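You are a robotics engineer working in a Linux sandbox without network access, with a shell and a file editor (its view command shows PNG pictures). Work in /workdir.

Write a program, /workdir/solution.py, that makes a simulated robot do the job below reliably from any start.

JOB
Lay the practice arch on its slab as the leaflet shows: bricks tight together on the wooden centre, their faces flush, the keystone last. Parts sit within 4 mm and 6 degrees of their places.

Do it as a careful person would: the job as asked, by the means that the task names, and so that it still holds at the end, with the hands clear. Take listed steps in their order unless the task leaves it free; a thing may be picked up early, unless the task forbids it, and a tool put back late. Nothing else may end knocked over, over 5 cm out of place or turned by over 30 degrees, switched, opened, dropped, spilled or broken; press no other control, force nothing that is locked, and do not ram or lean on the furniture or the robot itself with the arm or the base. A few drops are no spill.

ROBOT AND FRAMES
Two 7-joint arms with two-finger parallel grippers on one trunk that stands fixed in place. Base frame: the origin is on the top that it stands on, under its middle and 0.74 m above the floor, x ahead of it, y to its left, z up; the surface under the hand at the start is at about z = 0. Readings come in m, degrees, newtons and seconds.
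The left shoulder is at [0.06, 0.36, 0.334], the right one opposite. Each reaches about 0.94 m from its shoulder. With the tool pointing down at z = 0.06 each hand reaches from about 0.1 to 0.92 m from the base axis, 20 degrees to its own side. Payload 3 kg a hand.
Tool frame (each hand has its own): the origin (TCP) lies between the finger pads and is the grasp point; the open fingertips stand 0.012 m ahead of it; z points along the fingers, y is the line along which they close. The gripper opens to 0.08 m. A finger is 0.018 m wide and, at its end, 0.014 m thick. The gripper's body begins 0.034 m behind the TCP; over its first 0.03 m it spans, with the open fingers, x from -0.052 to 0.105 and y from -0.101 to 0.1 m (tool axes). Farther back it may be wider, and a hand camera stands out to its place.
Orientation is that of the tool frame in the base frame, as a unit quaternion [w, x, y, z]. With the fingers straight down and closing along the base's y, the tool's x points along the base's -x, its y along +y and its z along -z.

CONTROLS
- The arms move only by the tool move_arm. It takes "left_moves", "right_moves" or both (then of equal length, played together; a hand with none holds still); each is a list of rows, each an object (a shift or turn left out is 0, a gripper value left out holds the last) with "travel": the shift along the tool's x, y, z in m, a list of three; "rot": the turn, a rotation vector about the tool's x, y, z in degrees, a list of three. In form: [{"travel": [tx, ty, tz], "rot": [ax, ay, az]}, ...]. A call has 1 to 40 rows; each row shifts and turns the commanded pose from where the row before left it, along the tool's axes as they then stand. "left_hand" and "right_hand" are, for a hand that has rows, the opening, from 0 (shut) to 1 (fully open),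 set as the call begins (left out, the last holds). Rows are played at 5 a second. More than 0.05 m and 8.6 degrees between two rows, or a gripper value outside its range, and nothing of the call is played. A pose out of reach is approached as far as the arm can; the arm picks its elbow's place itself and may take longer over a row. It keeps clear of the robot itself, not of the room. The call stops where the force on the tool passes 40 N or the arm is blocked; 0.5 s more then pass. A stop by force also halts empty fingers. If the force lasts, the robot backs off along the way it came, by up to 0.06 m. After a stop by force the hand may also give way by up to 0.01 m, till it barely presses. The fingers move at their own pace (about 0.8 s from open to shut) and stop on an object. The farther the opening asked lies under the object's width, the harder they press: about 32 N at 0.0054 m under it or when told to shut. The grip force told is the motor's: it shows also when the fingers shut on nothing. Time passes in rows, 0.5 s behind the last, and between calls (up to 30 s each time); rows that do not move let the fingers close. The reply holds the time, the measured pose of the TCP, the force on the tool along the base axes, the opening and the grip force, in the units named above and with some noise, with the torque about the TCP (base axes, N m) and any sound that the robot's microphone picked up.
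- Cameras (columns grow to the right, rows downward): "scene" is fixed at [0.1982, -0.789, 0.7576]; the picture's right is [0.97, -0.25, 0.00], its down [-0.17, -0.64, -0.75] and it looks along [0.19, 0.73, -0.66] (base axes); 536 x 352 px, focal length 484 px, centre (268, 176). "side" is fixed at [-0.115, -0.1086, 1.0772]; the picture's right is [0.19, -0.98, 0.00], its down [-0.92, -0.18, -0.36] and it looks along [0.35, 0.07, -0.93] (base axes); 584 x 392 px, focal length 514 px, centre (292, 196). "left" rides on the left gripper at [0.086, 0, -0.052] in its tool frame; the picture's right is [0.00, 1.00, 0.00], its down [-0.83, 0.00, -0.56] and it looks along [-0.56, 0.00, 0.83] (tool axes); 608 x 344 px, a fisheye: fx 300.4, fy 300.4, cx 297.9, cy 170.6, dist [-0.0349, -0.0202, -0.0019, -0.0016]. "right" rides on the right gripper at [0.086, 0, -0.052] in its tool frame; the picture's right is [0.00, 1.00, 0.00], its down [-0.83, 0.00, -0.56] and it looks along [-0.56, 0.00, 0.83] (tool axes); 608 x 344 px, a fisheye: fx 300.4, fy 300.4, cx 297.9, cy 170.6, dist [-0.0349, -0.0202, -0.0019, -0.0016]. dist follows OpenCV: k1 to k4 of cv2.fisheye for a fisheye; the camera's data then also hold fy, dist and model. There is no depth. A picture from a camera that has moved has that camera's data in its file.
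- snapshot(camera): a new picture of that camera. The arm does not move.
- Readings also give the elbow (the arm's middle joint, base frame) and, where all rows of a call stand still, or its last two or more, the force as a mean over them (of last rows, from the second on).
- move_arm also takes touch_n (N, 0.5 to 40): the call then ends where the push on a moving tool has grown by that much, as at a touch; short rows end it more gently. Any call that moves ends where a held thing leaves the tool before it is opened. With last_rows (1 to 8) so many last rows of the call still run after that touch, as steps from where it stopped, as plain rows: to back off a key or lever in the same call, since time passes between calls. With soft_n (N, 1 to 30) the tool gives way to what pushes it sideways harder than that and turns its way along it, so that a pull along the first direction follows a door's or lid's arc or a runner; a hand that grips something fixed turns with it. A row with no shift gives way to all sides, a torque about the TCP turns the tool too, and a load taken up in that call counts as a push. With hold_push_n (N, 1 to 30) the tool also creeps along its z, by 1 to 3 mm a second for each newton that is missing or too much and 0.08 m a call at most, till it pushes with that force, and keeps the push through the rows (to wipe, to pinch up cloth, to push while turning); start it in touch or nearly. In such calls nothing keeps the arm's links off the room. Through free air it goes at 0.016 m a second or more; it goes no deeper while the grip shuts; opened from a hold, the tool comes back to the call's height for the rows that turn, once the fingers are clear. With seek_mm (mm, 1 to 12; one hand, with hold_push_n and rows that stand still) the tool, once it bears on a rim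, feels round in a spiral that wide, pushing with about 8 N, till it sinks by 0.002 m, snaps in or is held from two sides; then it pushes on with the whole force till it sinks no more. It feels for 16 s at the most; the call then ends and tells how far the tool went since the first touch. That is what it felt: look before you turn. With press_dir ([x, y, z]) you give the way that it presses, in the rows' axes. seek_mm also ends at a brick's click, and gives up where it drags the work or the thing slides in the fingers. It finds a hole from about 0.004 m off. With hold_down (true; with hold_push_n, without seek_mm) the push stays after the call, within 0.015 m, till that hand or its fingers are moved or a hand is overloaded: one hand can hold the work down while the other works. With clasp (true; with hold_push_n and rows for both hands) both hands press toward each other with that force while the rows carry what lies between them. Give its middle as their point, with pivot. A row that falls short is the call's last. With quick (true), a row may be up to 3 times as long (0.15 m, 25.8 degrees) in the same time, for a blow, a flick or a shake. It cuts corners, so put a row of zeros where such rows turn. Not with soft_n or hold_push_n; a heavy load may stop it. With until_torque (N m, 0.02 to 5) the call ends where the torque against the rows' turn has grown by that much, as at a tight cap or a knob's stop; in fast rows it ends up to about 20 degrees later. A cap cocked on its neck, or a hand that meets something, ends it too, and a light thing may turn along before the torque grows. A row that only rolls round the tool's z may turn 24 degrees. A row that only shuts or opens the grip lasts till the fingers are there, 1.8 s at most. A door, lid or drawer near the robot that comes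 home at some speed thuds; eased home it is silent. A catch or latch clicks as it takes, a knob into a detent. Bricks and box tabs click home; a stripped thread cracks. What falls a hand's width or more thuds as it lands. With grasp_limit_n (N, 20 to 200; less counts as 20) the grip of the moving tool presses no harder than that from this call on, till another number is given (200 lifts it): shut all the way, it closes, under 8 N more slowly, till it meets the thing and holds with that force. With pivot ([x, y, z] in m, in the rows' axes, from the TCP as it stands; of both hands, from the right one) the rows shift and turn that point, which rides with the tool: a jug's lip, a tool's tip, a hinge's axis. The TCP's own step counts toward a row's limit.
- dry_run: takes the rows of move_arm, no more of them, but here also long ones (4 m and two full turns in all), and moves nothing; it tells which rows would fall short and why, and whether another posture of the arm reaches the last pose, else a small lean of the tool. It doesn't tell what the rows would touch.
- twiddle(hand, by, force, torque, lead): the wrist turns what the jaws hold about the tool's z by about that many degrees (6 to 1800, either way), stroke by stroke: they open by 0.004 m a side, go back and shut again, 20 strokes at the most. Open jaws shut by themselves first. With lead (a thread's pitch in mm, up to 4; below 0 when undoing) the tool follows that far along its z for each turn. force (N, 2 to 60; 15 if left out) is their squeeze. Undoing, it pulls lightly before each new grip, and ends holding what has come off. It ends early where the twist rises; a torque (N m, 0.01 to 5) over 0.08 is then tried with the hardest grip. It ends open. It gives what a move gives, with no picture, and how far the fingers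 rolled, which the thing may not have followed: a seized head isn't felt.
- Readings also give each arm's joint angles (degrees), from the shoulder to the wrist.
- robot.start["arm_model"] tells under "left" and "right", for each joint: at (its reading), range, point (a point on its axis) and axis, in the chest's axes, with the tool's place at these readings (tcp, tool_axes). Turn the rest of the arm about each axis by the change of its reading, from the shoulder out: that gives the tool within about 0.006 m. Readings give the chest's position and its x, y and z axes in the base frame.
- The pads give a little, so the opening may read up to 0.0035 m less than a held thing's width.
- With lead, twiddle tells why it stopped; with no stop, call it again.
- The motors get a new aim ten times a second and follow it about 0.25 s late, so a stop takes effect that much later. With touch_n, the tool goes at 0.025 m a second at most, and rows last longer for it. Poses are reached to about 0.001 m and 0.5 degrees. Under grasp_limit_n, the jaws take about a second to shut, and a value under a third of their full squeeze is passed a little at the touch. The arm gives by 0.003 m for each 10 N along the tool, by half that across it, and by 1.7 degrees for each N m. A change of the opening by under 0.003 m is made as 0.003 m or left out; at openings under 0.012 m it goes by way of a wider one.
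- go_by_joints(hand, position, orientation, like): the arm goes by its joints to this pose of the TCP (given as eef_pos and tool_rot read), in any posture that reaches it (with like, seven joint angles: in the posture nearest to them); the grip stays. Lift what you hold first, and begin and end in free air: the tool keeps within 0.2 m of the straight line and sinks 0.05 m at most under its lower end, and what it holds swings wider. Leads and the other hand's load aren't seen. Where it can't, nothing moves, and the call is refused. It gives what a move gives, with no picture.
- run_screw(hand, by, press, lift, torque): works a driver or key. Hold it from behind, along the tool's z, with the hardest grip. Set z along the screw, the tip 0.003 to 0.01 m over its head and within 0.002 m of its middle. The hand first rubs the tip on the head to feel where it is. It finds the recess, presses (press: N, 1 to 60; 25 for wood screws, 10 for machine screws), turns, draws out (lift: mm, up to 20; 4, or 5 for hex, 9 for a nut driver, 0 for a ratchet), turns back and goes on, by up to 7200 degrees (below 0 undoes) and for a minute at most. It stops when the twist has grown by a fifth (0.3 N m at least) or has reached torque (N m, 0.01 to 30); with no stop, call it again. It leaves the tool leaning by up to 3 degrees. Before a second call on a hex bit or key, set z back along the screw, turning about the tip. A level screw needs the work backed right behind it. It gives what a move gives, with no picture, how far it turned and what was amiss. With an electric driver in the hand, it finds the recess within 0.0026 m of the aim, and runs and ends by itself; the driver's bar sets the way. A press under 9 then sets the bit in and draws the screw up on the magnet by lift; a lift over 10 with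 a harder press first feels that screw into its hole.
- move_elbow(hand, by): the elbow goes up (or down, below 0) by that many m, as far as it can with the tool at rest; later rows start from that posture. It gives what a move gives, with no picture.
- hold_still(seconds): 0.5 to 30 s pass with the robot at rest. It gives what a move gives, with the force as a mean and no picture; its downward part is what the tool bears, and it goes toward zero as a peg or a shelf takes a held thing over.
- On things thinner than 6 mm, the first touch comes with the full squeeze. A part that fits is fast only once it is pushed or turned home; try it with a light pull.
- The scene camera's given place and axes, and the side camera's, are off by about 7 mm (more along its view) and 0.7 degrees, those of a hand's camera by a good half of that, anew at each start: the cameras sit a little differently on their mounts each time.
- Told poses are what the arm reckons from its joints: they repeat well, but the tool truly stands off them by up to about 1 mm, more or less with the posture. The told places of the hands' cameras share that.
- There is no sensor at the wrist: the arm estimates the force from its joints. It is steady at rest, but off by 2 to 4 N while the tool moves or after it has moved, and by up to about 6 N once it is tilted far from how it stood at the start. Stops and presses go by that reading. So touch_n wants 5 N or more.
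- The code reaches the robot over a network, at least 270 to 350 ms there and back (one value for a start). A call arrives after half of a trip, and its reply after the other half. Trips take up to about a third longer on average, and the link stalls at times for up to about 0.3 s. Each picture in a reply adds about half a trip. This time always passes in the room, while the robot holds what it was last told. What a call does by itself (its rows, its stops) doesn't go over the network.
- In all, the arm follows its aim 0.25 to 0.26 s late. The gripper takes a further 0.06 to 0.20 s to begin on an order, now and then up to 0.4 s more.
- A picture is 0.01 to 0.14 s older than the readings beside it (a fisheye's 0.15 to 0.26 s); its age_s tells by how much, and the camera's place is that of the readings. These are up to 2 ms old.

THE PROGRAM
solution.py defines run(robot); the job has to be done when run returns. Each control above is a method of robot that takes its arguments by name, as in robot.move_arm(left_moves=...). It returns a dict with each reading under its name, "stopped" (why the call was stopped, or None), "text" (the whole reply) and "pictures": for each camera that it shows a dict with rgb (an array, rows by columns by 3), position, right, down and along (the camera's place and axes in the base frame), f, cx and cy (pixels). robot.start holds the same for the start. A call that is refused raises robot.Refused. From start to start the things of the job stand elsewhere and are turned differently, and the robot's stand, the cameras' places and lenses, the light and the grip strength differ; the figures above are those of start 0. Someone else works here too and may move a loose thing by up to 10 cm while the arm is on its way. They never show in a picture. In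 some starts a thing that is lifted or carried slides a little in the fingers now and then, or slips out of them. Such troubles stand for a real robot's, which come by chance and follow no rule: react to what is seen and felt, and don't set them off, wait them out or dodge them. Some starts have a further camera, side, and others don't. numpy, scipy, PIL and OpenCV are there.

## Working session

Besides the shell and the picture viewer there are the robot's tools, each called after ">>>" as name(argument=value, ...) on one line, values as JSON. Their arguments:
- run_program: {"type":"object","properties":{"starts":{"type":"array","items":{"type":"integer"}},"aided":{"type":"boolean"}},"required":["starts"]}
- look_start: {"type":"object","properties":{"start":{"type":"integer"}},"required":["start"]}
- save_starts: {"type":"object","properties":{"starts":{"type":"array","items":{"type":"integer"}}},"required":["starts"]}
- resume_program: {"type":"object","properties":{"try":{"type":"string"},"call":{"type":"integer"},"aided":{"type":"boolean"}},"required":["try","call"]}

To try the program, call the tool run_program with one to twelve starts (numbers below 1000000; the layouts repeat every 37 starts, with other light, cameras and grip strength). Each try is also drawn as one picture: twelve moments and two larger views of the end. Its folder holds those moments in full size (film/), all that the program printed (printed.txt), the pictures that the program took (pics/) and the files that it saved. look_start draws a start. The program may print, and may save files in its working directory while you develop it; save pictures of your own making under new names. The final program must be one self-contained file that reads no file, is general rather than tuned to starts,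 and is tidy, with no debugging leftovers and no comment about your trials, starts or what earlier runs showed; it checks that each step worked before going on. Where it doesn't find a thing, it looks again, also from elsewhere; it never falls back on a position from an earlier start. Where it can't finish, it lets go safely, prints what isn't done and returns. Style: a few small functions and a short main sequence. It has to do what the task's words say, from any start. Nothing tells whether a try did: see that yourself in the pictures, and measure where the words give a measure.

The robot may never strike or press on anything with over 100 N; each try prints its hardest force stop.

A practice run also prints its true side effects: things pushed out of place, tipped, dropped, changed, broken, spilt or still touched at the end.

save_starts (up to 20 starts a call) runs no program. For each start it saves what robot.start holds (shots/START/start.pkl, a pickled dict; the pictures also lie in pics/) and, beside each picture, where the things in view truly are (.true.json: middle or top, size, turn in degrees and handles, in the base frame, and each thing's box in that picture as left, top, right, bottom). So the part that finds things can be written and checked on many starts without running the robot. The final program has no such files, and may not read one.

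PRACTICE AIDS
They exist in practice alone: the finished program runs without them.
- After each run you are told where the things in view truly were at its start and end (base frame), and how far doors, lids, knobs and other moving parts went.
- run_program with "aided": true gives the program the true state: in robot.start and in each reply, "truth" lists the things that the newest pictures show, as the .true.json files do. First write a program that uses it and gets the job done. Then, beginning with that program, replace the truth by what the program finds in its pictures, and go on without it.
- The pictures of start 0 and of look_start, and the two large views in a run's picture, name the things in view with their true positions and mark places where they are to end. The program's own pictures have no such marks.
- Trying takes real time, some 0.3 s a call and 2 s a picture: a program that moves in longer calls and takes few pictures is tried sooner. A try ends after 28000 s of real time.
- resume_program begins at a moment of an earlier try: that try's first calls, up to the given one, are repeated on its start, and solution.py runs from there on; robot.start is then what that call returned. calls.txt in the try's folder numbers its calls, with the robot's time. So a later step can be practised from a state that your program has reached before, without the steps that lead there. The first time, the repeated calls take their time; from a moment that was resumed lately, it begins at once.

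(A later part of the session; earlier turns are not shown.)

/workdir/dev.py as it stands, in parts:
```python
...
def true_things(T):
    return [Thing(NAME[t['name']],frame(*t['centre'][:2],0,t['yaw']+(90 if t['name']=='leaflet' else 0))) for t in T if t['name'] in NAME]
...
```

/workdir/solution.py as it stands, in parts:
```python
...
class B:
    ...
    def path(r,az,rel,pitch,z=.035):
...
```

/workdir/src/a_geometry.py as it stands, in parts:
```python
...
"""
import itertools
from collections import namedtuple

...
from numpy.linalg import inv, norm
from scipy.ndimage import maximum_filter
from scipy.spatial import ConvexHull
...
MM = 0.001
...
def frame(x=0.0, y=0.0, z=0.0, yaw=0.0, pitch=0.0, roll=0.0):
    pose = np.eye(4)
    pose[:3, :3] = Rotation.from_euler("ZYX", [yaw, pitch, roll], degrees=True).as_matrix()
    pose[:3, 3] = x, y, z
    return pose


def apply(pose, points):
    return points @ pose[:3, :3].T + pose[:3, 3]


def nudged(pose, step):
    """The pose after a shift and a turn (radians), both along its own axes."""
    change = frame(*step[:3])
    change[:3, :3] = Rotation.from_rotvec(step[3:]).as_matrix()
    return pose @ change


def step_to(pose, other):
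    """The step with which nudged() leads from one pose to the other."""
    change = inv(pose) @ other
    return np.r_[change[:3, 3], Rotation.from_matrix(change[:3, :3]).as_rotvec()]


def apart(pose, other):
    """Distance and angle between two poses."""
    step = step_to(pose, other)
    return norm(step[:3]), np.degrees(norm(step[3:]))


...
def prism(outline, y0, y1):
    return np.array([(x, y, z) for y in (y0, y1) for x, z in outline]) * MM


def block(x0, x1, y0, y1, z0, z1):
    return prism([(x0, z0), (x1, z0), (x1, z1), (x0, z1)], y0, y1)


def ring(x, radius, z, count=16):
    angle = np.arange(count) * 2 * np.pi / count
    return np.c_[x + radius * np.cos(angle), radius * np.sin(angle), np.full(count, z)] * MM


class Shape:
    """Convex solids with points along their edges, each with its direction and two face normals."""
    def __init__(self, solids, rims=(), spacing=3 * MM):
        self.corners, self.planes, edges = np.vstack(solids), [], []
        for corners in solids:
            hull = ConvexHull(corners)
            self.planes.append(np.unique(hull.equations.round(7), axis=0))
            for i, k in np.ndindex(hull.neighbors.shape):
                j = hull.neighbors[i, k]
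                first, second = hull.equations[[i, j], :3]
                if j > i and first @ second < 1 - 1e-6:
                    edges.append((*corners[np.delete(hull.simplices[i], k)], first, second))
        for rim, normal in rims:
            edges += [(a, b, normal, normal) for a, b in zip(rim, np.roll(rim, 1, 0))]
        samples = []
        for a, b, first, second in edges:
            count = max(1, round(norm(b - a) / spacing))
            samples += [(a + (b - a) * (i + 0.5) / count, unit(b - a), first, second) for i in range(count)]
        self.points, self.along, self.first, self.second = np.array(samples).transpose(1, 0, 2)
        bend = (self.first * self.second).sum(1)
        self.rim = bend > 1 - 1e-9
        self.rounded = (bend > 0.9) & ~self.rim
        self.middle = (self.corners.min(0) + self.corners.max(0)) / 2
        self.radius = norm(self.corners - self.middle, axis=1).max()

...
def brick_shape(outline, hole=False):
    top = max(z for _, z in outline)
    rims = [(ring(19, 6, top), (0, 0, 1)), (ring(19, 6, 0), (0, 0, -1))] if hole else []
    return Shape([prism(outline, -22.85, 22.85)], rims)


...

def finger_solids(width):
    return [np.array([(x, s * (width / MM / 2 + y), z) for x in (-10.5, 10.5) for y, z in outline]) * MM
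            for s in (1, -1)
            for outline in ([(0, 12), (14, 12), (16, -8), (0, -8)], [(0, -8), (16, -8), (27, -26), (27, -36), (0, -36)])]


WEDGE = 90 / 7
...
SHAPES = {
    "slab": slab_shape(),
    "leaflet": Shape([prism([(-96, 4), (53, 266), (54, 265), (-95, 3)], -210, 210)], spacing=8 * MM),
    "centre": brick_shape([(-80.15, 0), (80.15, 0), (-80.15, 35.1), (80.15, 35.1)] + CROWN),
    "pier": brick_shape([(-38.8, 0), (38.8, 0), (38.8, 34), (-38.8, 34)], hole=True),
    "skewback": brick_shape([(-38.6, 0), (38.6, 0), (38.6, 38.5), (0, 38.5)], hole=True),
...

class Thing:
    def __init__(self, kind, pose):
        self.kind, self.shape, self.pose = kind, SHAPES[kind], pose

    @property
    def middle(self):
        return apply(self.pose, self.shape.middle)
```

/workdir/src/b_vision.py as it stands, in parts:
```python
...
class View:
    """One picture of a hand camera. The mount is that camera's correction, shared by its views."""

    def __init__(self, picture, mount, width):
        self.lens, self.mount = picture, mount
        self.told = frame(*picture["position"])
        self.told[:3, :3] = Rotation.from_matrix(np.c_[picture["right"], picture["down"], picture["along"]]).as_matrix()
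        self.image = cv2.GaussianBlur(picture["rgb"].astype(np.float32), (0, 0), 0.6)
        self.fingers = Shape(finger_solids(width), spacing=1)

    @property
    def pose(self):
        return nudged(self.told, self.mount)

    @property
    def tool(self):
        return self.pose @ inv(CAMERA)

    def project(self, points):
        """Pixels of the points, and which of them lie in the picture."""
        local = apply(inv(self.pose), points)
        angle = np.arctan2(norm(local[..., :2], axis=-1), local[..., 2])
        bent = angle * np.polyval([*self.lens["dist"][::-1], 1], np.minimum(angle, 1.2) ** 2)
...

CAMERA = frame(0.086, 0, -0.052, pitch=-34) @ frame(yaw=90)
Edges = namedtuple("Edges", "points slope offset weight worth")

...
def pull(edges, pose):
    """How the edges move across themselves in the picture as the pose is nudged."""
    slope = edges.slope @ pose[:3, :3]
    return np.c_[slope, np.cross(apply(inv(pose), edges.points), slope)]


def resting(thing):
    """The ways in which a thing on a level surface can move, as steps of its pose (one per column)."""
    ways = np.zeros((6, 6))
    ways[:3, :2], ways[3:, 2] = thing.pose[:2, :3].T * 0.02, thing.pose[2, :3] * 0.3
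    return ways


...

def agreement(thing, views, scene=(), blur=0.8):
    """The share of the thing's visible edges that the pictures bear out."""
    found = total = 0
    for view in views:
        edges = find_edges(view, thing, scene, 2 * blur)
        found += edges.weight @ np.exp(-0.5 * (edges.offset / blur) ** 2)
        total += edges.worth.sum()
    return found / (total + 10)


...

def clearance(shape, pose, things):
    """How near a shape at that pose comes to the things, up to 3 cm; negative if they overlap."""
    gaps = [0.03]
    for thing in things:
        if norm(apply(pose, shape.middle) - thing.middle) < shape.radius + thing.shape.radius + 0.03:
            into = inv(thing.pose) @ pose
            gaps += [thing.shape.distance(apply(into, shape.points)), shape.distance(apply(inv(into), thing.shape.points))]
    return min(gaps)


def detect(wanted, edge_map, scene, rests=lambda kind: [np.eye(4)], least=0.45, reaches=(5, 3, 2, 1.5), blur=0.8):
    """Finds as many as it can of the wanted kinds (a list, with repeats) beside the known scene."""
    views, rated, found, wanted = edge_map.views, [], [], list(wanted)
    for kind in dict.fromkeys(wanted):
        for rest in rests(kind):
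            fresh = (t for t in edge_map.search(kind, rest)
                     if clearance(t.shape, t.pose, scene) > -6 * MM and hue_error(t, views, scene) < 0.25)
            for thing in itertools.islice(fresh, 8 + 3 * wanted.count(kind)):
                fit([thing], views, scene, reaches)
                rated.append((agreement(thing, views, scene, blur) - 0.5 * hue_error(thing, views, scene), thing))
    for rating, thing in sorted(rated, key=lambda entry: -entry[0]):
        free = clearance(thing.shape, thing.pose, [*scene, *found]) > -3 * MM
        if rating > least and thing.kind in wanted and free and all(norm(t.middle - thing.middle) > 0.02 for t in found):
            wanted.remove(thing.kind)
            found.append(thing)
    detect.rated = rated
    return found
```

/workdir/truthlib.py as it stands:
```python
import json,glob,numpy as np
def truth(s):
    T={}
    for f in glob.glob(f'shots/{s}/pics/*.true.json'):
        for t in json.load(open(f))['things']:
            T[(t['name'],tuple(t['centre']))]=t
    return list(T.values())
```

View /workdir/v/a.png

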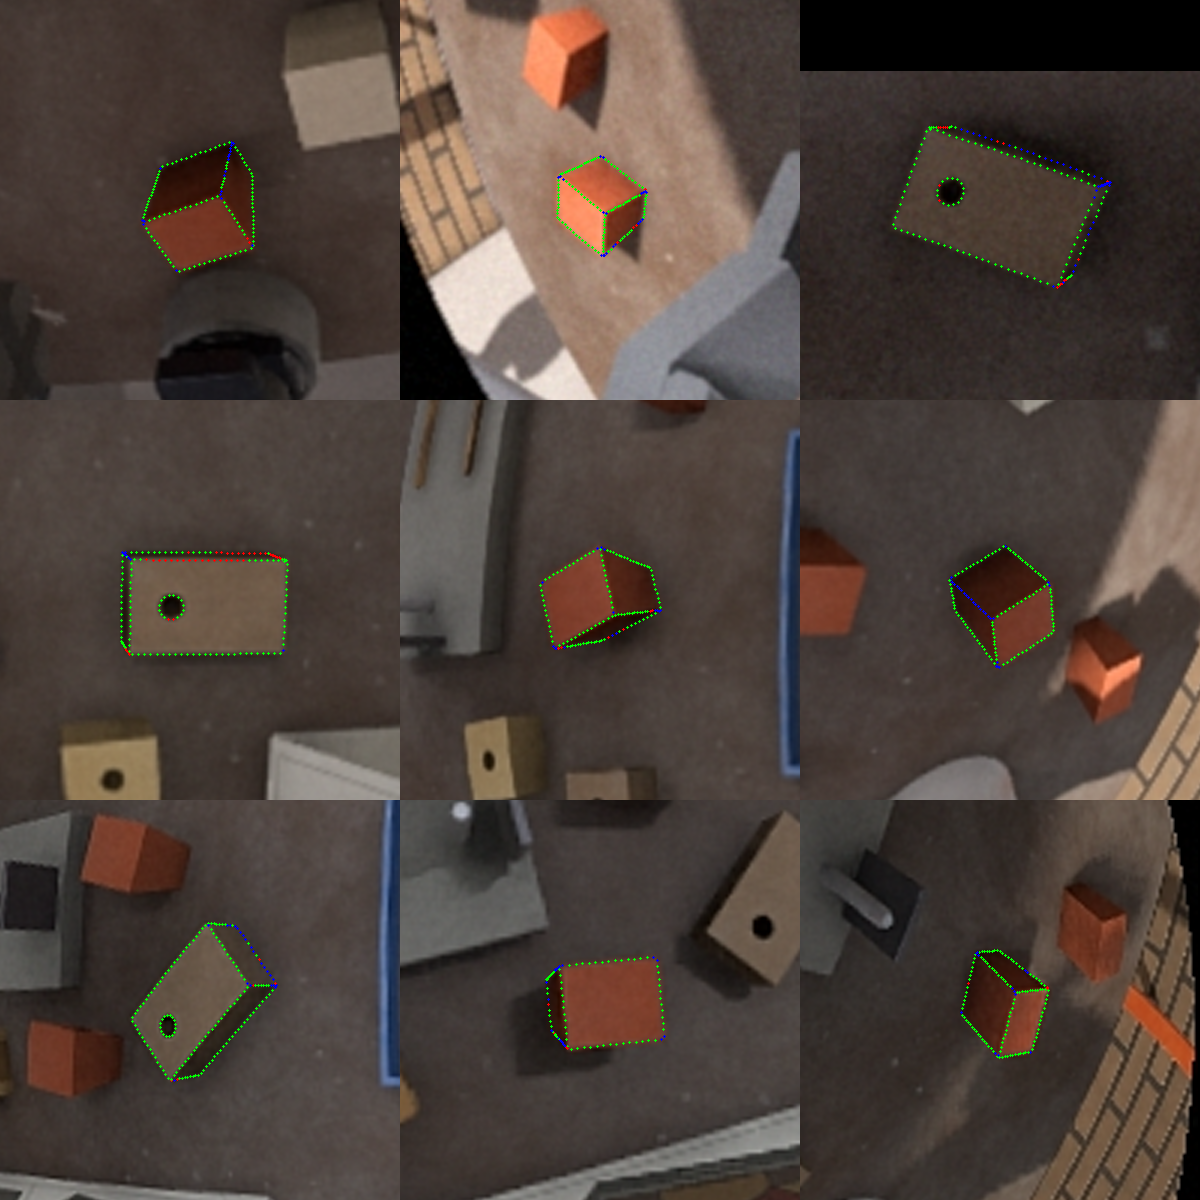

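```bash
cd /workdir && python - <<'E'
s=open('src/a_geometry.py').read()
s=s.replace("        self.middle = (self.corners.min(0)","        self.probes = np.vstack([self.points, self.corners, *(corners.mean(0) for corners in solids)])\n        self.middle = (self.corners.min(0)")
i=s.index("def finger_solids"); j=s.index("WEDGE =")
s=s[:i]+'''@functools.cache
def finger_shape(width_mm):
    outlines = [(0, 12), (14, 12), (16, -8), (0, -8)], [(0, -8), (16, -8), (27, -26), (27, -36), (0, -36)]
    return Shape([np.array([(x, s * (width_mm / 2 + y), z) for x in (-10.5, 10.5) for y, z in outline]) * MM
                  for s in (1, -1) for outline in outlines])


HAND = Shape([
    prism([(-19, -34), (19, -34), (32, -90), (32, -112), (-32, -112), (-32, -90)], -102, 102),
    block(-52, -20, -18, 18, -85, -45),
    prism([(78, -43), (108, -43), (108, -78), (25, -110), (25, -90)], -13, 13),
    block(-40, 40, 0, 90, -150, -110),
    np.vstack([ring(0, 47, -100, 10), ring(0, 47, -260, 10)]),
], spacing=5 * MM)
CAMERA = frame(0.086, 0, -0.052, pitch=-34) @ frame(yaw=90)
DOWN = frame(pitch=180)

'''+s[j:]
s=s.replace("import itertools\n","import functools\nimport heapq\nimport itertools\n")
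i=s.index("class Thing:")
s=s[:i]+'''def voussoir(number):
    return frame(z=-0.022, pitch=number * WEDGE) @ frame(z=0.1152)


STEPS = [  # the leaflet's steps: a kind of part and its places in the slab's frame
    ("centre", [frame(z=0.026)]),
    ("pier", [frame(yaw=yaw) @ frame(0.121, 0, 0.026) for yaw in (0, 180)]),
    ("skewback", [frame(yaw=yaw) @ frame(0.121, 0, 0.060) for yaw in (0, 180)]),
    *(("brick", [voussoir(number), voussoir(-number)]) for number in (3, 2, 1)),
    ("keystone", [voussoir(0)]),
]


class Thing:
    def __init__(self, kind, pose):
        self.kind, self.shape, self.pose = kind, SHAPES[kind], pose
        self.riders = []
        self.place = None

    @property
    def middle(self):
        return apply(self.pose, self.shape.middle)

    def move_to(self, pose):
        for rider in self.riders:
            rider.pose = pose @ inv(self.pose) @ rider.pose
        self.pose = pose


def clearance(shape, pose, things):
    """How near a shape at that pose comes to the things, up to 3 cm; negative if they overlap."""
    gaps = [0.03]
    for thing in things:
        if norm(apply(pose, shape.middle) - thing.middle) < shape.radius + thing.shape.radius + 0.03:
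            into = inv(thing.pose) @ pose
            gaps.append(thing.shape.distance(apply(into, shape.probes)))
            gaps.append(shape.distance(apply(inv(into), thing.shape.probes)))
    return min(gaps)
'''
open('src/a_geometry.py','w').write(s)

s=open('src/b_vision.py').read()
i=s.index("def clearance"); j=s.index("def detect")
s=s[:i]+s[j:]
s=s.replace("CAMERA = frame(0.086, 0, -0.052, pitch=-34) @ frame(yaw=90)\n","")
s=s.replace("self.fingers = Shape(finger_solids(width), spacing=1)","self.tool, self.fingers = self.told @ inv(CAMERA), finger_shape(round(width / MM))")
s=s.replace('''    @property
    def tool(self):
        return self.pose @ inv(CAMERA)

''','')
i=s.index("def resting"); j=s.index("def agreement")
s=s[:i]+'''def leeway(axes, shifts, turns):
    """A way to let things move in a fit: by so many mm along and degrees about the given axes."""
    def steps(thing):
        own = thing.pose[:3, :3].T @ axes[:3, :3]
        ways = block_diag(own * shifts * MM, own * np.radians(turns))
        ways[:3, 3:] = np.cross(thing.shape.middle, ways[3:, 3:], axisb=0, axisc=0)
        return ways
    return steps


ON_TABLE = leeway(np.eye(4), (20, 20, 0), (0, 0, 15))


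def fit(things, views, scene=(), reaches=(8, 5, 3, 2, 1.5), ways=ON_TABLE, mounts=()):
    """Moves the things, and the cameras on the mounts given, till their edges meet those seen."""
    count, scene = len(things) + len(mounts), {*scene, *things}
    moves = [ways(thing) for thing in things] + [np.diag([0.005] * 3 + [0.007] * 3)] * len(mounts)
    total = np.zeros(6 * count)
    for reach in reaches:
        rows, found = [], []
        for view, (i, thing) in itertools.product(views, enumerate(things)):
            for edges in (find_edges(view, part, scene, reach) for part in [thing, *thing.riders]):
                row = np.zeros((len(edges.points), count, 6))
                row[:, i] = pull(edges, thing.pose) @ moves[i]
                for j, mount in enumerate(mounts, len(things)):
                    if mount is view.mount:
                        row[:, j] = -pull(edges, view.pose) @ moves[j]
                rows.append(row.reshape(-1, 6 * count))
                found.append((edges.offset, edges.weight))
        rows, (offsets, weights), step = np.vstack(rows), np.hstack(found), np.zeros(6 * count)
        for softness in (2, 1, 0.5, 0.25, 0.2, 0.2):
            weighted = rows.T * weights / (1 + ((offsets - rows @ step) / (softness * reach)) ** 2)
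            step = np.linalg.solve(weighted @ rows + np.eye(6 * count) * reach, weighted @ offsets - total)
        total += step
        steps = [move @ part for move, part in zip(moves, step.reshape(-1, 6))]
        for thing, change in zip(things, steps):
            thing.move_to(nudged(thing.pose, change))
        for mount, change in zip(mounts, steps[len(things):]):
            mount += change


'''+s[j:]
open('src/b_vision.py','w').write(s)
s=open('src/a_geometry.py').read()
s=s.replace("from scipy.ndimage","from scipy.linalg import block_diag\nfrom scipy.ndimage")
open('src/a_geometry.py','w').write(s)
E
cat > src/c_arm.py <<'E'


# ---------------------------------------------------------------- moving

class Trouble(Exception):
    """A step did not go as meant."""


class Arm:
    def __init__(self, robot, name):
        self.robot, self.name, self.side = robot, name, 1 if name == "left" else -1
        self.shoulder = np.array([0.06, 0.36 * self.side, 0.334])
        self.mount, self.load, self.parked = np.zeros(6), None, False
        self.read(robot.start)

    def read(self, reply):
        self.pose = frame(*reply[f"{self.name}_eef_pos"])
        self.pose[:3, :3] = Rotation.from_quat(np.roll(reply[f"{self.name}_tool_rot"], -1)).as_matrix()
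        self.width, self.stopped = reply[f"{self.name}_width"], reply.get("stopped")
        if self.load:
            self.load.pose = self.pose @ inv(self.grasp)

    def rows(self, path, stride, turn):
        rows, here = [], self.pose
        for goal in path:
            distance, angle = apart(here, goal)
            count = int(max(distance / stride, angle / turn)) + 1
            shift, spin = (goal - here)[:3, 3] / count, step_to(here, goal)[3:] / count
            for _ in range(count):
                step = np.r_[shift @ here[:3, :3], spin]
                rows.append({"travel": step[:3].tolist(), "rot": np.degrees(spin).tolist()})
                here = nudged(here, step)
        return rows

    def move(self, *path, stride=0.045, **options):
        """Follows the poses; tells whether it came to the end without being stopped."""
        rows, self.parked = self.rows(path, stride, 8), False
        for first in range(0, len(rows), 40):
            self.read(self.robot.move_arm(**{f"{self.name}_moves": rows[first:first + 40]}, **options))
            if self.stopped:
                return False
        return apart(self.pose, path[-1])[0] < 0.01

    def feel(self, goal, force=8):
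        """Goes slowly to the goal, unless it touches something."""
        return self.move(goal, stride=5 * MM, touch_n=force)

    def grip(self, width):
        still = [{"travel": [0, 0, 0]}] * 3
        self.read(self.robot.move_arm(**{f"{self.name}_moves": still, f"{self.name}_hand": min(1, width / 0.08)}))

    def reaches(self, path):
        return "every row is in reach" in self.robot.dry_run(**{f"{self.name}_moves": self.rows(path, 1, 90)})["text"]

    def look(self):
        self.read(self.robot.hold_still(seconds=0.5))
        view = View(self.robot.snapshot(camera=self.name)["pictures"][self.name], self.mount, self.width)
        self.pose = view.tool
        if self.load:
            self.load.pose = self.pose @ inv(self.grasp)
        return view

    def polar(self, pose):
        """The pose as radius, bearing and height about the shoulder, the wrist's roll, and the tool's lean."""
        x, y, z = pose[:3, 3] - self.shoulder
        turn = Rotation.from_matrix(pose[:3, :3] @ DOWN[:3, :3])
        bearing, yaw = np.arctan2(y, x), 2 * np.arctan2(*turn.as_quat()[2:])
        roll = (np.degrees(self.side * (yaw - bearing)) + 225) % 360 - 225
        return np.r_[np.hypot(x, y), bearing, z, roll, (Rotation.from_rotvec([0, 0, -yaw]) * turn).as_rotvec()[:2]]

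    def cartesian(self, radius, bearing, z, roll, *lean):
        place = self.shoulder + (radius * np.cos(bearing), radius * np.sin(bearing), z)
        return nudged(frame(*place, yaw=self.side * roll + np.degrees(bearing)), [0, 0, 0, *lean, 0]) @ DOWN

    def sweep(self, start, end):
        """Poses from start to end that lead round the shoulder and keep the wrist off its stops."""
        first, last = self.polar(start), self.polar(end)
        count = int(max(abs(last - first) / (0.15, 0.35, 0.15, 40, 0.5, 0.5))) + 1
        return [self.cartesian(*coordinates) for coordinates in np.linspace(first, last, count + 1)]

    def strain(self, pose):
        """A rough cost of reaching the pose: 0 where the arm is at ease, over 10 out of reach."""
        wrist = apply(pose, np.array([0, 0, -0.21])) - self.shoulder
        _, _, _, roll, *lean = self.polar(pose)
        near, far = (0.36 - norm(wrist[:2])) / 0.035, (norm(wrist) - 0.66) / 0.05
        return sum(max(0, excess) ** 2 for excess in (near, far, (abs(roll + 45) - 115) / 14, norm(lean) / 0.6))

    def rest_pose(self):
        return self.cartesian(0.38, self.side * 1.0, 0.05, -45, 0, 0)


def raised(pose, height):
    return frame(z=max(0, height - pose[2, 3])) @ pose


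def route(arm, start, end, scene, carried=None):
    """Three legs (up, across, down) at the lowest height at which hand and load pass over everything."""
    bodies = [(HAND, np.eye(4)), (finger_shape(70), np.eye(4))] + ([carried] if carried else [])
    for height in np.arange(0.12, 0.37, 0.04):
        across = arm.sweep(raised(start, height), raised(end, height))
        poses = [nudged(a, step_to(a, b) * share) for a, b in zip(across, across[1:]) for share in (0.25, 0.5, 0.75, 1)]
        if all(clearance(shape, pose @ offset, scene) > 0.02 for pose in poses for shape, offset in bodies):
            break
    return [across[:1], across[1:], [end]]
E
cat > src/d_plan.py <<'E'


# ---------------------------------------------------------------- planning

Plan = namedtuple("Plan", "arm part grasp goal place")
GRIP_POINTS = {  # x and z of where the pads go, in mm, the best first
    "centre": [(0, 48), (0, 56)], "pier": [(-12, 23)], "skewback": [(8, 24)], "brick": [(0, 38)], "keystone": [(0, 52)],
}
LIFT = {"centre": 0.04, "pier": 0.076, "skewback": 0.045, "brick": 0.062, "keystone": 0.062}  # frees it from its place
STAND_OFF = frame(z=-0.10)
OPENING = 0.055


def grasps(kind):
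    """Tool poses in a part's frame that hold it by its two flat faces, each with a cost."""
    for (rank, (x, z)), pitch, yaw in itertools.product(enumerate(GRIP_POINTS[kind]), range(-40, 41, 8), (0, 180)):
        yield rank + (pitch / 30) ** 2, frame(x * MM, 0, z * MM, pitch=pitch) @ frame(yaw=yaw) @ DOWN


def lifted(kind, pose, placed):
    """The pose of a part that has been drawn out of its place, or lifted off the table."""
    return pose @ frame(z=LIFT[kind]) if placed else frame(z=0.05) @ pose


def crowding(part, pose, grasp, placed, scene):
    """A cost for how narrowly the hand passes things as it takes or leaves the part at that pose."""
    tool, others = pose @ grasp, [t for t in scene if t is not part]
    poses = [tool, tool @ frame(z=-0.03), tool @ frame(z=-0.06), tool @ STAND_OFF, lifted(part.kind, pose, placed) @ grasp]
    body = min(apply(tool, HAND.corners)[:, 2].min(), clearance(HAND, tool, [Thing(part.kind, pose)]),
               *(clearance(HAND, p, others) for p in poses))
    tips = [finger_shape(round(OPENING / MM))] + [finger_shape(42)] * placed
    fingers = min(apply(tool, tips[0].corners)[:, 2].min(), *(clearance(s, p, others) for s in tips for p in poses[:3]))
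    if min(body - 2 * MM, fingers) < 0:
        return np.inf
    return max(0, 3 - body / 0.005) ** 2 + max(0, 2 - fingers / 0.002) ** 2


def ranked(candidates, scene):
    """The plans that leave room for the hand, the cheapest first."""
    heap = [(cost, number, False, plan) for number, (cost, plan) in enumerate(candidates) if cost < 25]
    heapq.heapify(heap)
    while heap:
        cost, number, checked, plan = heapq.heappop(heap)
        if checked:
            ranked.cost = cost
            yield plan
            continue
        cost += crowding(plan.part, plan.part.pose, plan.grasp, plan.part.place is not None, scene)
        if cost < 30:
            cost += crowding(plan.part, plan.goal, plan.grasp, plan.place is not None, scene)
        if cost < 30:
            heapq.heappush(heap, (cost, number, True, plan))


def direct_plans(arms, parts, places, slab):
    for arm, part in itertools.product(arms, parts):
        for cost, grasp in grasps(part.kind):
            cost += arm.strain(part.pose @ grasp) + 0.3 * arm.parked
            for place in places:
                goal = slab.pose @ place
                yield cost + arm.strain(goal @ grasp), Plan(arm, part, grasp, goal, place)


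def whole_path(plan, scene):
    arm, part, grasp, goal, place = plan
    pick, others = part.pose @ grasp, [t for t in scene if t is not part]
    up, over = lifted(part.kind, part.pose, part.place is not None) @ grasp, lifted(part.kind, goal, place is not None) @ grasp
    return [*sum(route(arm, arm.pose, pick @ STAND_OFF, scene), []), pick, up,
            *sum(route(arm, up, over, others, (part.shape, inv(grasp))), []), goal @ grasp, goal @ grasp @ STAND_OFF]
E
cat > t9.py <<'E'
from dev import *
import sys
class FakeRobot:
    def __init__(s,n): s.start=pickle.load(open(f'shots/{n}/start.pkl','rb'))
def full_truth(s):
    return true_things(truth(s))
for s in (map(int,sys.argv[1:]) if len(sys.argv)>1 else range(37)):
    T=full_truth(s); arms=[Arm(FakeRobot(s),n) for n in('left','right')]; slab=T[0]; assert slab.kind=='slab'
    out=[]; t0=time.time(); xmax=0
    for kind,places in STEPS:
        places=list(places)
        while places:
            parts=[t for t in T if t.kind==kind and t.place is None]
            if not parts: out.append('('+kind+' unseen)'); pl=places.pop(); t=Thing(kind,slab.pose@pl); t.place=pl; T.append(t); continue
            p=next(ranked(direct_plans(arms,parts,places,slab),T),None)
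            if p is None:
                out.append(f'**{kind}{parts[0].pose[:2,3]}**'); p=Plan(None,parts[0],None,slab.pose@places[0],places[0])
            else:
                pit=np.degrees(np.arccos(-p.grasp[2,2])); out.append(f'{kind[0]}{p.arm.name[0].upper()}{pit:.0f}:{ranked.cost:.0f}')
                xmax=max(xmax,apply(p.part.pose@p.grasp,HAND.corners)[:,0].max())
            p.part.pose,p.part.place=p.goal,p.place; places=[x for x in places if x is not p.place]
    print(s,round(time.time()-t0),' '.join(out),'xmax',round(xmax,2),round(xmax-[t for t in T if t.kind=='leaflet'][0].pose[0,3],2),flush=True)
E
export OMP_NUM_THREADS=1; python t9.py $(seq 0 18) > v/o1 2>&1 & sleep 1; python t9.py $(seq 19 36) > v/o2 2>&1; wait; cat v/o1 v/o2 | cut -c1-250
```

```text
0 3 cR32:6 pL0:3 pR8:8 sL8:0 sR8:9 bL8:1 bR8:1 bR8:1 bR0:5 bL0:12 **brick[ 0.41 -0.3 ]** kR0:1 xmax 0.69 0.07
1 3 cR8:1 pL0:3 pR0:7 sR0:1 sR16:2 bL8:1 bR8:2 bR8:2 bR8:0 bR0:8 **brick[ 0.12 -0.15]** kL0:0 xmax 0.67 0.04
2 2 cR8:1 pL0:3 pR0:12 sR0:0 sR0:0 bL8:1 bR24:4 bR8:1 bR0:3 bL0:3 bL8:6 kR0:0 xmax 0.76 0.13
3 2 cR16:8 pR0:3 pR0:12 sR0:0 sR16:3 bR8:1 bR8:4 bL8:7 bR16:12 bL8:12 bR24:19 kR0:3 xmax 0.57 -0.05
4 2 cL24:5 pL0:3 **pier[ 0.47 -0.34]** sL16:1 sR16:4 bL8:1 bR8:3 bL24:6 bR8:7 bR0:10 bL8:23 kL0:5 xmax 0.63 -0.02
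5 3 cL16:5 pR8:9 **pier[0.4 0.2]** sR8:0 sL8:10 bL8:1 bR8:4 bL8:0 bR8:3 bL8:5 bR8:6 kL0:0 xmax 0.57 -0.05
6 3 **centre[ 0.47 -0.04]** pL0:3 **pier[ 0.41 -0.27]** sR0:0 sL0:4 bR8:1 bL8:3 bR8:2 bR8:2 bL8:4 **brick[0.47 0.09]** kR0:0 xmax 0.62 -0.01
7 2 cL0:0 pR0:3 pL8:10 sL0:0 sR0:0 bL8:1 bL8:1 bL8:0 bL8:1 bL0:3 bL8:15 kL0:3 xmax 0.58 -0.06
8 2 cL0:13 pL0:3 pL0:14 sL0:0 sL8:9 bR8:1 bL8:3 bL8:0 bR8:1 bR0:0 bL8:2 kR8:3 xmax 0.65 0.01
9 2 cL0:1 pR0:3 pL0:17 sR16:4 sL0:7 bR8:1 bL8:3 bL8:0 bL16:4 bR8:5 bL0:18 kL0:0 xmax 0.59 -0.04
10 2 cR8:2 pL0:3 pL0:14 sR8:0 **skewback[ 0.49 -0.2 ]** bL8:1 bR8:1 bL8:0 bR8:0 bR0:0 bR8:0 kL0:2 xmax 0.59 -0.06
11 3 cR8:7 pL8:10 pR8:24 sR0:0 sR0:0 bL8:1 bR8:1 bR8:1 bL8:2 bR0:5 **brick[ 0.17 -0.03]** kR8:2 xmax 0.6 -0.05
12 3 cR8:10 pR0:3 **pier[0.49 0.18]** sR24:7 **skewback[0.39 0.23]** bL8:1 bL8:2 bR8:0 bL0:2 bR16:3 bL0:5 kL0:2 xmax 0.63 -0.02
13 2 cR8:1 pR0:3 pR0:10 sL8:1 sR8:6 bL8:1 bR8:2 bL8:0 bR0:1 bL0:0 bL24:7 kR0:0 xmax 0.61 -0.04
14 2 cL16:4 pR0:3 pL8:5 sL0:0 sR32:12 bL8:1 bR8:1 bL8:0 bR8:2 bL16:3 bR8:11 kL0:0 xmax 0.61 -0.03
15 2 cL8:2 pR0:8 pL0:8 sL8:0 sR8:1 bL8:1 bR8:2 bL8:3 bR24:5 bL0:4 bR0:7 kR0:1 xmax 0.61 -0.03
16 4 cL0:0 pR0:4 pL0:5 sL8:1 **skewback[ 0.48 -0.14]** bR8:1 bR8:6 bR8:5 bR8:19 bR24:19 **brick[0.49 0.08]** kL24:12 xmax 0.59 -0.06
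17 3 **centre[0.42 0.07]** pL0:5 pL0:23 sR8:4 sL0:6 bL8:1 bR8:1 bR8:1 bR8:1 bL16:6 bR8:12 kL8:1 xmax 0.64 0.06
18 3 **centre[ 0.47 -0.03]** pL0:10 **pier[0.37 0.19]** sR16:5 **skewback[ 0.42 -0.32]** bL8:1 bL8:2 bR8:1 bR0:1 bL8:4 bR24:4 kL8:4 xmax 0.56 -0.06
19 2 cL8:7 pL0:3 pR0:20 sR0:1 **skewback[ 0.47 -0.19]** bL8:1 bL8:2 bR8:0 bR8:1 bR0:0 bR16:12 kR0:5 xmax 0.58 -0.05
20 2 cR16:4 pR8:12 **pier[ 0.45 -0.37]** sL8:1 sL8:16 bL8:1 bR8:6 bR8:0 bL24:4 bR24:7 bR8:12 kL16:4 xmax 0.64 0.02
21 2 cR0:0 pL0:10 **pier[ 0.21 -0.3 ]** sR0:0 sL0:6 bR8:1 bL8:1 bL8:2 bR8:2 bL8:3 **brick[ 0.47 -0.17]** kR0:0 xmax 0.57 -0.06
22 2 **centre[0.43 0.12]** pR8:19 **pier[ 0.31 -0.09]** sL0:0 sR8:6 bR8:1 bR24:5 bR8:0 bR24:6 bR0:10 bR16:13 kR8:2 xmax 0.53 -0.04
23 4 cR24:17 pR0:3 pR8:12 sR0:2 sR32:5 bR8:1 bR8:6 bR8:4 bR24:15 **brick[ 0.47 -0.45]** **brick[ 0.24 -0.4 ]** kR0:0 xmax 0.59 -0.05
24 2 cR0:0 pR0:3 pL0:5 sL16:1 sL8:7 bL8:1 bL8:1 bL8:0 bR8:1 bL8:1 bR8:2 kR0:0 xmax 0.6 -0.04
25 2 **centre[ 0.5  -0.33]** pL8:7 **pier[ 0.47 -0.47]** sL0:0 sR16:5 bL8:1 bR24:5 bL8:2 bR0:8 bR0:8 bR24:12 kL0:0 xmax 0.58 -0.06
26 3 cL0:0 pR0:3 pL0:4 sR0:0 sR16:2 bL8:1 bL8:2 bL8:1 bL8:5 bL0:6 **brick[0.49 0.11]** kR0:0 xmax 0.6 -0.05
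27 3 **centre[ 0.47 -0.34]** pL0:3 pR0:23 sL0:0 sR8:2 bL8:1 bR8:2 bR8:0 bL32:19 bL16:13 **brick[ 0.46 -0.2 ]** kR8:11 xmax 0.62 0.01
28 1 cL0:0 pR0:3 pL0:10 sR16:1 sR16:4 bR8:1 bL8:2 bR8:1 bR0:2 bR8:2 bR16:9 kL0:4 xmax 0.65 0.01
29 1 cR0:12 **pier[0.59 0.12]** **pier[ 0.27 -0.43]** sR0:0 sR8:7 bL8:1 bR8:4 bL8:0 bR8:3 bR8:1 bL8:4 kL0:0 xmax 0.6 -0.03
30 3 cL0:3 pR0:3 pR0:22 sR8:0 sL8:1 bR8:1 bL8:1 bL8:1 bL0:2 bR0:5 bL8:6 kR0:10 xmax 0.59 -0.05
31 4 cL0:0 pR0:3 pL0:13 sR0:0 sR16:5 bL8:2 bL8:3 bR8:7 bL32:8 bL24:9 **brick[ 0.24 -0.12]** **keystone[0.49 0.1 ]** xmax 0.58 -0.06
32 4 **centre[ 0.49 -0.05]** pR8:6 pL0:19 sR8:0 sL16:1 bR8:1 bR8:1 bL8:0 bL8:1 bL8:1 bR16:10 **keystone[0.49 0.1 ]** xmax 0.6 -0.04
33 3 **centre[ 0.47 -0.12]** pL0:4 pR8:9 sR0:0 sL24:15 bL8:1 bR24:5 bL8:0 bL8:2 bL8:1 bR8:2 kR8:3 xmax 0.63 0.01
34 3 **centre[ 0.49 -0.03]** pR0:3 **pier[0.51 0.23]** sL0:0 sR0:2 bR8:1 bR8:1 bL8:1 bR8:4 bR8:9 bL0:17 kL0:0 xmax 0.63 0.0
35 3 **centre[ 0.49 -0.02]** pR0:3 **pier[ 0.25 -0.15]** sL0:0 sL16:8 bR8:1 bR8:3 bL8:0 bL8:1 bL8:0 bL0:4 **keystone[ 0.39 -0.17]** xmax 0.58 -0.06
36 4 cL0:0 pL0:7 pR8:20 sR24:2 sR16:12 bR8:1 bL24:4 bR8:4 bR0:8 bR0:9 **brick[ 0.24 -0.  ]** kR0:0 xmax 0.62 -0.02
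```

```bash
cd /workdir && cat > t10.py <<'E'
from dev import *
import sys
class FakeRobot:
    def __init__(s,n): s.start=pickle.load(open(f'shots/{n}/start.pkl','rb'))
HIGH={'centre':[(0,60),(30,56),(-30,56),(55,45),(-55,45)],'pier':[(-12,30),(-25,30),(0,30)],'skewback':[(10,33),(25,33)],'brick':[(0,50)],'keystone':[(0,65)]}
order=['centre','pier','skewback','brick','keystone']
for s in map(int,sys.argv[1:]):
    T=true_things(truth(s)); arms=[Arm(FakeRobot(s),n) for n in('left','right')]
    for part in T:
        if part.kind not in order: continue
        others=[t for t in T if t is not part and (t.kind not in order or order.index(t.kind)>=order.index(part.kind)) and (t.kind!='brick' or part.kind!='brick')]
        def best(points,rolls=(0,)):
            res=[]
            for (x,z),pitch,yaw,roll in itertools.product(points,range(-32,33,8),(0,180),rolls):
                tool=part.pose@frame(x*MM,0,z*MM,roll=roll)@frame(pitch=pitch)@frame(yaw=yaw)@DOWN
                if min(a.strain(tool) for a in arms)>12: continue
                c=[(clearance(HAND,tool,[t]),t.kind) for t in others+[part]]+[(clearance(finger_shape(53),tool,[t])+.002,'F'+t.kind) for t in others]
                res.append((round(min(c)[0]*1000),min(c)[1],x,pitch,roll))
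            return max(res,key=lambda r:(min(r[0],8),-abs(r[3]),-abs(r[4]))) if res else (-99,'reach')
        a=best(GRIP_POINTS[part.kind][:1])
        if a[0]<5:
            b=best(GRIP_POINTS[part.kind][:1]+HIGH[part.kind])
            print(s,part.kind,part.pose[:2,3],a,b,best(HIGH[part.kind][:1],(-15,-8,8,15)) if b[0]<5 else '',flush=True)
E
export OMP_NUM_THREADS=1; python t10.py $(seq 0 18) > v/o1 2>&1 & sleep 1; python t10.py $(seq 19 36) > v/o2 2>&1; wait; cat v/o1 v/o2 | tr -d "'" | cut -c1-250
```

```text
0 centre [ 0.43 -0.12] (4, centre, 0, -32, 0) (16, slab, -30, 0, 0) 
0 brick [ 0.41 -0.3 ] (1, keystone, 0, 0, 0) (8, Fkeystone, 0, 0, 0) 
1 brick [ 0.12 -0.15] (4, keystone, 0, -32, 0) (13, keystone, 0, 0, 0) 
2 pier [0.42 0.26] (2, brick, -12, 0, 0) (9, brick, -12, 0, 0) 
3 centre [ 0.47 -0.53] (0, leaflet, 0, 8, 0) (7, leaflet, 30, 8, 0) 
4 pier [ 0.47 -0.34] (-9, keystone, -12, 32, 0) (0, keystone, 0, 32, 0) (11, keystone, -12, 0, -15)
5 centre [ 0.46 -0.04] (3, leaflet, 0, 16, 0) (8, leaflet, 30, 0, 0) 
5 pier [0.4 0.2] (-1, slab, -12, 32, 0) (6, slab, 0, 32, 0) 
6 centre [ 0.47 -0.04] (0, leaflet, 0, 24, 0) (4, leaflet, 0, -8, 0) (15, leaflet, 0, 0, 8)
6 pier [ 0.41 -0.27] (-6, keystone, -12, -32, 0) (1, brick, -25, -32, 0) (9, skewback, -12, 0, -15)
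6 brick [0.47 0.09] (2, leaflet, 0, 0, 0) (8, leaflet, 0, 0, 0) 
9 pier [0.37 0.41] (2, brick, -12, 0, 0) (9, brick, -12, 0, 0) 
9 skewback [0.19 0.06] (3, brick, 8, 0, 0) (12, brick, 10, 0, 0) 
10 skewback [ 0.49 -0.2 ] (0, leaflet, 8, -8, 0) (0, leaflet, 8, -8, 0) (8, slab, 10, -16, -15)
11 centre [0.5  0.08] (0, leaflet, 0, 8, 0) (5, leaflet, 0, -8, 0) 
11 pier [0.42 0.27] (3, brick, -12, -8, 0) (9, brick, -12, 0, 0) 
11 brick [ 0.17 -0.03] (1, keystone, 0, 0, 0) (9, Fkeystone, 0, 0, 0) 
12 pier [0.49 0.18] (0, leaflet, -12, -16, 0) (4, leaflet, 0, 32, 0) (1, leaflet, -12, -16, 15)
12 skewback [0.39 0.23] (-13, slab, 8, -32, 0) (-2, slab, 25, 32, 0) (4, slab, 10, 0, 15)
14 skewback [ 0.5  -0.26] (3, leaflet, 8, -32, 0) (3, leaflet, 8, -32, 0) (7, leaflet, 10, 0, -15)
15 pier [ 0.41 -0.26] (4, brick, -12, 0, 0) (9, brick, -12, 0, 0) 
16 skewback [ 0.48 -0.14] (-6, keystone, 8, -24, 0) (-1, keystone, 10, -32, 0) (-3, brick, 10, 0, -8)
16 brick [0.49 0.08] (0, leaflet, 0, 0, 0) (6, leaflet, 0, 32, 0) 
17 centre [0.42 0.07] (0, leaflet, 0, -16, 0) (4, leaflet, -30, -8, 0) (13, leaflet, 0, 0, 8)
17 skewback [ 0.3  -0.27] (3, brick, 8, 0, 0) (12, brick, 10, 0, 0) 
18 centre [ 0.47 -0.03] (0, leaflet, 0, 0, 0) (0, leaflet, 0, 0, 0) (9, leaflet, 0, 0, 8)
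18 skewback [ 0.42 -0.32] (-9, keystone, 8, -32, 0) (4, keystone, 25, 32, 0) (8, keystone, 10, 0, -8)
20 centre [ 0.46 -0.2 ] (3, leaflet, 0, -16, 0) (9, leaflet, -30, 0, 0) 
20 pier [ 0.45 -0.37] (0, leaflet, -12, 24, 0) (3, leaflet, 0, 16, 0) (5, slab, -12, 32, 8)
20 skewback [ 0.15 -0.49] (-99, reach) (-99, reach) (23, skewback, 10, 0, 8)
21 pier [0.38 0.3 ] (2, brick, -12, 0, 0) (8, Fbrick, -12, 0, 0) 
21 pier [ 0.21 -0.3 ] (2, brick, -12, 0, 0) (9, brick, -12, 0, 0) 
21 brick [ 0.47 -0.17] (2, keystone, 0, -24, 0) (11, slab, 0, 0, 0) 
22 centre [0.43 0.12] (0, leaflet, 0, -8, 0) (0, leaflet, 0, 0, 0) (17, leaflet, 0, 0, 15)
22 pier [ 0.31 -0.09] (-5, keystone, -12, 24, 0) (0, keystone, 0, 16, 0) (10, keystone, -12, 0, -15)
23 centre [ 0.18 -0.52] (4, centre, 0, -32, 0) (9, brick, 55, 16, 0) 
25 centre [ 0.5  -0.33] (0, leaflet, 0, 0, 0) (0, leaflet, 0, 0, 0) (7, slab, 0, 32, -15)
25 pier [ 0.47 -0.47] (-3, Fbrick, -12, 8, 0) (0, Fbrick, 0, 8, 0) (7, Fbrick, -12, -8, -15)
26 brick [0.49 0.11] (0, leaflet, 0, 0, 0) (3, leaflet, 0, 8, 0) (14, leaflet, 0, 0, 8)
27 centre [ 0.47 -0.34] (0, leaflet, 0, -8, 0) (0, leaflet, -55, 0, 0) (10, leaflet, 0, 0, 8)
27 brick [ 0.46 -0.2 ] (0, leaflet, 0, 8, 0) (2, leaflet, 0, 8, 0) (8, Fslab, 0, 0, -8)
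29 pier [0.59 0.12] (-1, leaflet, -12, -32, 0) (4, leaflet, -25, -32, 0) (3, leaflet, -12, 32, 15)
29 pier [ 0.27 -0.43] (2, brick, -12, 0, 0) (9, brick, 0, 0, 0) 
30 centre [0.49 0.1 ] (3, leaflet, 0, 0, 0) (9, leaflet, 0, 0, 0) 
31 keystone [0.49 0.1 ] (0, leaflet, 0, -16, 0) (5, leaflet, 0, 0, 0) 
32 centre [ 0.49 -0.05] (0, leaflet, 0, -8, 0) (1, leaflet, 0, 0, 0) (13, leaflet, 0, 0, 8)
33 centre [ 0.47 -0.12] (0, leaflet, 0, -8, 0) (0, leaflet, -55, 0, 0) (11, leaflet, 0, 0, 8)
34 centre [ 0.49 -0.03] (0, leaflet, 0, -24, 0) (0, leaflet, 0, 0, 0) (8, leaflet, 0, 0, 8)
34 pier [0.51 0.23] (4, leaflet, -12, -32, 0) (11, leaflet, -25, -32, 0) 
35 centre [ 0.49 -0.02] (0, leaflet, 0, 0, 0) (0, leaflet, 0, 0, 0) (9, slab, 0, 0, 8)
35 pier [ 0.25 -0.15] (2, brick, -12, 0, 0) (9, brick, -12, 0, 0) 
35 keystone [ 0.39 -0.17] (4, slab, 0, 0, 0) (10, slab, 0, 0, 0) 
```

```bash
cd /workdir && python - <<'E'
s=open('src/a_geometry.py').read()
s=s.replace('''    "centre": brick_shape(''','''    "stand": Shape([prism([(-98, 0), (53, 267), (100, 0)], -211, 211)], spacing=8 * MM),
    "centre": brick_shape(''')
open('src/a_geometry.py','w').write(s)
s=open('src/d_plan.py').read()
i=s.index("GRIP_POINTS"); j=s.index("LIFT =")
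s=s[:i]+'''GRIP_POINTS = {  # x and z of where the pads go, in mm, the best first
    "centre": [(0, 50), (0, 59)], "pier": [(-10, 26), (0, 30), (-22, 30)], "skewback": [(10, 26), (10, 33), (22, 33)],
    "brick": [(0, 40), (0, 49)], "keystone": [(0, 54), (0, 64)],
}
'''+s[j:]
i=s.index("OPENING ="); j=s.index("def lifted")
s=s[:i]+'''

def grasps(kind):
    """Tool poses in a part's frame that hold it by its two flat faces, each with a cost."""
    choices = itertools.product(enumerate(GRIP_POINTS[kind]), range(-32, 33, 8), (0, 8, -8, 15, -15), (0, 180))
    for (rank, (x, z)), pitch, lean, yaw in choices:
        cost = 2.0 * min(rank, 1) + (pitch / 30) ** 2 + abs(lean) * 0.8
        yield cost, frame(x * MM, 0, z * MM, roll=lean) @ frame(pitch=pitch) @ frame(yaw=yaw) @ DOWN


def opening(kind, grasp):
    """How far the fingers open, in mm, to pass the part."""
    span = apply(inv(grasp), SHAPES[kind].points)
    return round(2 * abs(span[span[:, 2] < 0.014, 1]).max() / MM + 8)


'''+s[j:]
s=s.replace("tips = [finger_shape(round(OPENING / MM))] + [finger_shape(42)] * placed","tips = [finger_shape(opening(part.kind, grasp))] + [finger_shape(42)] * placed")
s=s.replace("if cost < 25]","if cost < 40]").replace("cost < 30","cost < 40")
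open('src/d_plan.py','w').write(s)
s=open('t9.py').read()
s=s.replace("    return true_things(truth(s))","    T=true_things(truth(s)); return [Thing('stand',t.pose) if t.kind=='leaflet' else t for t in T]").replace("t.kind=='leaflet'][0]","t.kind=='stand'][0]")
s=s.replace("pit=np.degrees(np.arccos(-p.grasp[2,2])); out.append(f'{kind[0]}{p.arm.name[0].upper()}{pit:.0f}:{ranked.cost:.0f}')","pit=np.degrees(np.arcsin(abs(p.grasp[1,2]))); out.append(f'{kind[0]}{p.arm.name[0].upper()}{ranked.cost:.0f}'+(f'(L{pit:.0f})' if pit>1 else ''))")
open('t9.py','w').write(s)
E
export OMP_NUM_THREADS=1; python t9.py $(seq 0 18) > v/o1 2>&1 & sleep 1; python t9.py $(seq 19 36) > v/o2 2>&1; wait; cat v/o1 v/o2 | cut -c1-250
```

```text
0 9 cR6 pL2 pR5 sL0 sR2 bL1 bR1 bR0 bR5 bL12 bL14 kR1 xmax 0.69 0.07
1 5 cR1 pL2 pR8 sR1 sR1 bL1 bR2 bR2 bR0 bR8 bR10 kL0 xmax 0.67 0.04
2 5 cR1 pL2 pR6 sR0 sR0 bL1 bR4 bR0 bR3 bL3 bL5 kR0 xmax 0.77 0.14
3 7 cR8 pR3 pR9 sR0 sR3 bR1 bR4 bL7 bR10 bL12 bR17 kR3 xmax 0.57 -0.05
4 11 cL4 pL2 pR18(L8) sR1 sL1 bL1 bR3 bL5 bR7 bR10 bL21 kL5 xmax 0.63 -0.02
5 7 cL5 pR5 pL18(L15) sR0 sL9 bL1 bR4 bL0 bR3 bL5 bR6 kL0 xmax 0.57 -0.05
6 11 cL8(L8) pL3 pR21(L8) sR0 sL2 bR1 bL2 bR2 bR2 bL4 **brick[0.47 0.09]** kR0 xmax 0.61 -0.01
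7 6 cL0 pR2 pL4 sL0 sR0 bL1 bR1 bL0 bR1 bL2 bL15 kL3 xmax 0.58 -0.06
8 7 cL13 pL2 pL14 sL0 sL9 bR1 bL3 bR0 bL1 bR0 bL0 kR2 xmax 0.63 -0.01
9 10 cL1 pR3 pL11 sR2 sR3 bR1 bL3 bL0 bL4 bR5 bL18 kL0 xmax 0.59 -0.04
10 11 cR2 pL2 pL6 sR0 sR14(L8) bL1 bR1 bR0 bL0 bR0 bR0 kL2 xmax 0.59 -0.06
11 8 cL7 pL4 pL11 sR0 sR0 bL1 bR1 bR1 bL2 bR5 bL5 kR1 xmax 0.6 -0.05
12 13 cR11 pR2 **pier[0.49 0.18]** sR4 **skewback[0.39 0.23]** bR1 bL1 bL0 bR1 bR3 bL5 kL2 xmax 0.63 -0.02
13 8 cR2 pL2 pR3 sL0 sR6 bL1 bR1 bL0 bR1 bL0 bL7 kR0 xmax 0.61 -0.03
14 11 cR4 pR2 pL3 sL0 sR20(L15) bL1 bR1 bL0 bR1 bL3 bR10 kL0 xmax 0.58 -0.06
15 8 cL3 pR5 pL8 sL0 sR1 bL1 bR2 bL3 bR4 bL4 bR7 kR0 xmax 0.61 -0.03
16 18 cL0 pR3 pL4 sL1 **skewback[ 0.48 -0.14]** bR1 bR5 bR5 bR18 bR17 bR26(L8) kL8 xmax 0.6 -0.05
17 9 cR23(L8) pL5 pL5 sR3 sL4 bR1 bL1 bR1 bR1 bL2 bR12 kL1 xmax 0.58 0.01
18 10 cL10(L8) pL4 pR9 sR2 sR10(L8) bL1 bL2 bR0 bR1 bL3 bR3 kL2 xmax 0.57 -0.05
19 10 cL7 pL2 pL10 sR1 sR22 bL1 bL1 bR0 bR1 bR0 bR11 kR5 xmax 0.59 -0.04
20 13 cR4 pR7 **pier[ 0.45 -0.37]** sL1 sL16 bL1 bR5 bR0 bL4 bR7 bR12 kL3 xmax 0.64 0.02
21 7 cR0 pL7 pL7 sR0 sL3 bR1 bL1 bL1 bR2 bL2 bR2 kR0 xmax 0.58 -0.06
22 14 cR12(L8) pL16(L8) pR16 sL0 sR6 bR1 bR5 bR0 bR5 bR10 bR12 kR1 xmax 0.53 -0.04
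23 18 cR18 pR2 pR6 sR2 sR5 bR1 bR6 bR4 bR10 bL22(L8) bR24(L14) kR0 xmax 0.61 -0.04
24 5 cR0 pR2 pL4 sL1 sL4 bR1 bL1 bL0 bL0 bL1 bR2 kR0 xmax 0.61 -0.03
25 12 cR18(L8) pL2 pR28(L15) sL0 sR5 bL1 bR5 bL2 bR8 bR8 bR10 kL0 xmax 0.59 -0.05
26 10 cL0 pR2 pL2 sR0 sR2 bL1 bL2 bL0 bL6 bL5 bL8 kR0 xmax 0.62 -0.03
27 17 cR15(L8) pL2 pR8 sL0 sR2 bL1 bR1 bR0 bR16 bL12(L8) **brick[ 0.46 -0.2 ]** kR10 xmax 0.59 -0.03
28 6 cL0 pR2 pL4 sR2 sR2 bR1 bL2 bR1 bR2 bR1 bR8 kL4 xmax 0.65 0.01
29 10 cR12 pR20 **pier[0.59 0.12]** sR0 sR7 bL1 bR4 bL0 bR3 bR1 bL4 kL0 xmax 0.6 -0.03
30 7 cL4 pR2 pR18 sR0 sL0 bR1 bL1 bL0 bL2 bR4 bL5 kR10 xmax 0.59 -0.05
31 13 cL0 pR2 pR5 sR0 sR5 bR1 bL2 bR7 bL8 bL10 **brick[ 0.24 -0.12]** kL6 xmax 0.59 -0.05
32 9 cR25(L8) pR5 pL17 sR0 sL2 bR1 bR1 bL0 bL2 bL1 bR8 kL19(L8) xmax 0.6 -0.04
33 10 cL9(L8) pL4 pR6 sR0 sL14 bL1 bR5 bL0 bL2 bL1 bR2 kR2 xmax 0.63 0.01
34 8 cL10(L8) pR2 pL18(L15) sL0 sR2 bR1 bR1 bL1 bR4 bR9 bL17 kL0 xmax 0.64 0.0
35 6 cL10(L8) pR2 pL4 sL0 sL7 bR1 bR2 bL0 bL1 bL0 bL4 kL9(L8) xmax 0.59 -0.05
36 9 cR0 pL5 pL5 sL3 sL4 bR1 bL3 bR4 bR8 bR9 bR31(L14) kR0 xmax 0.62 -0.02
```

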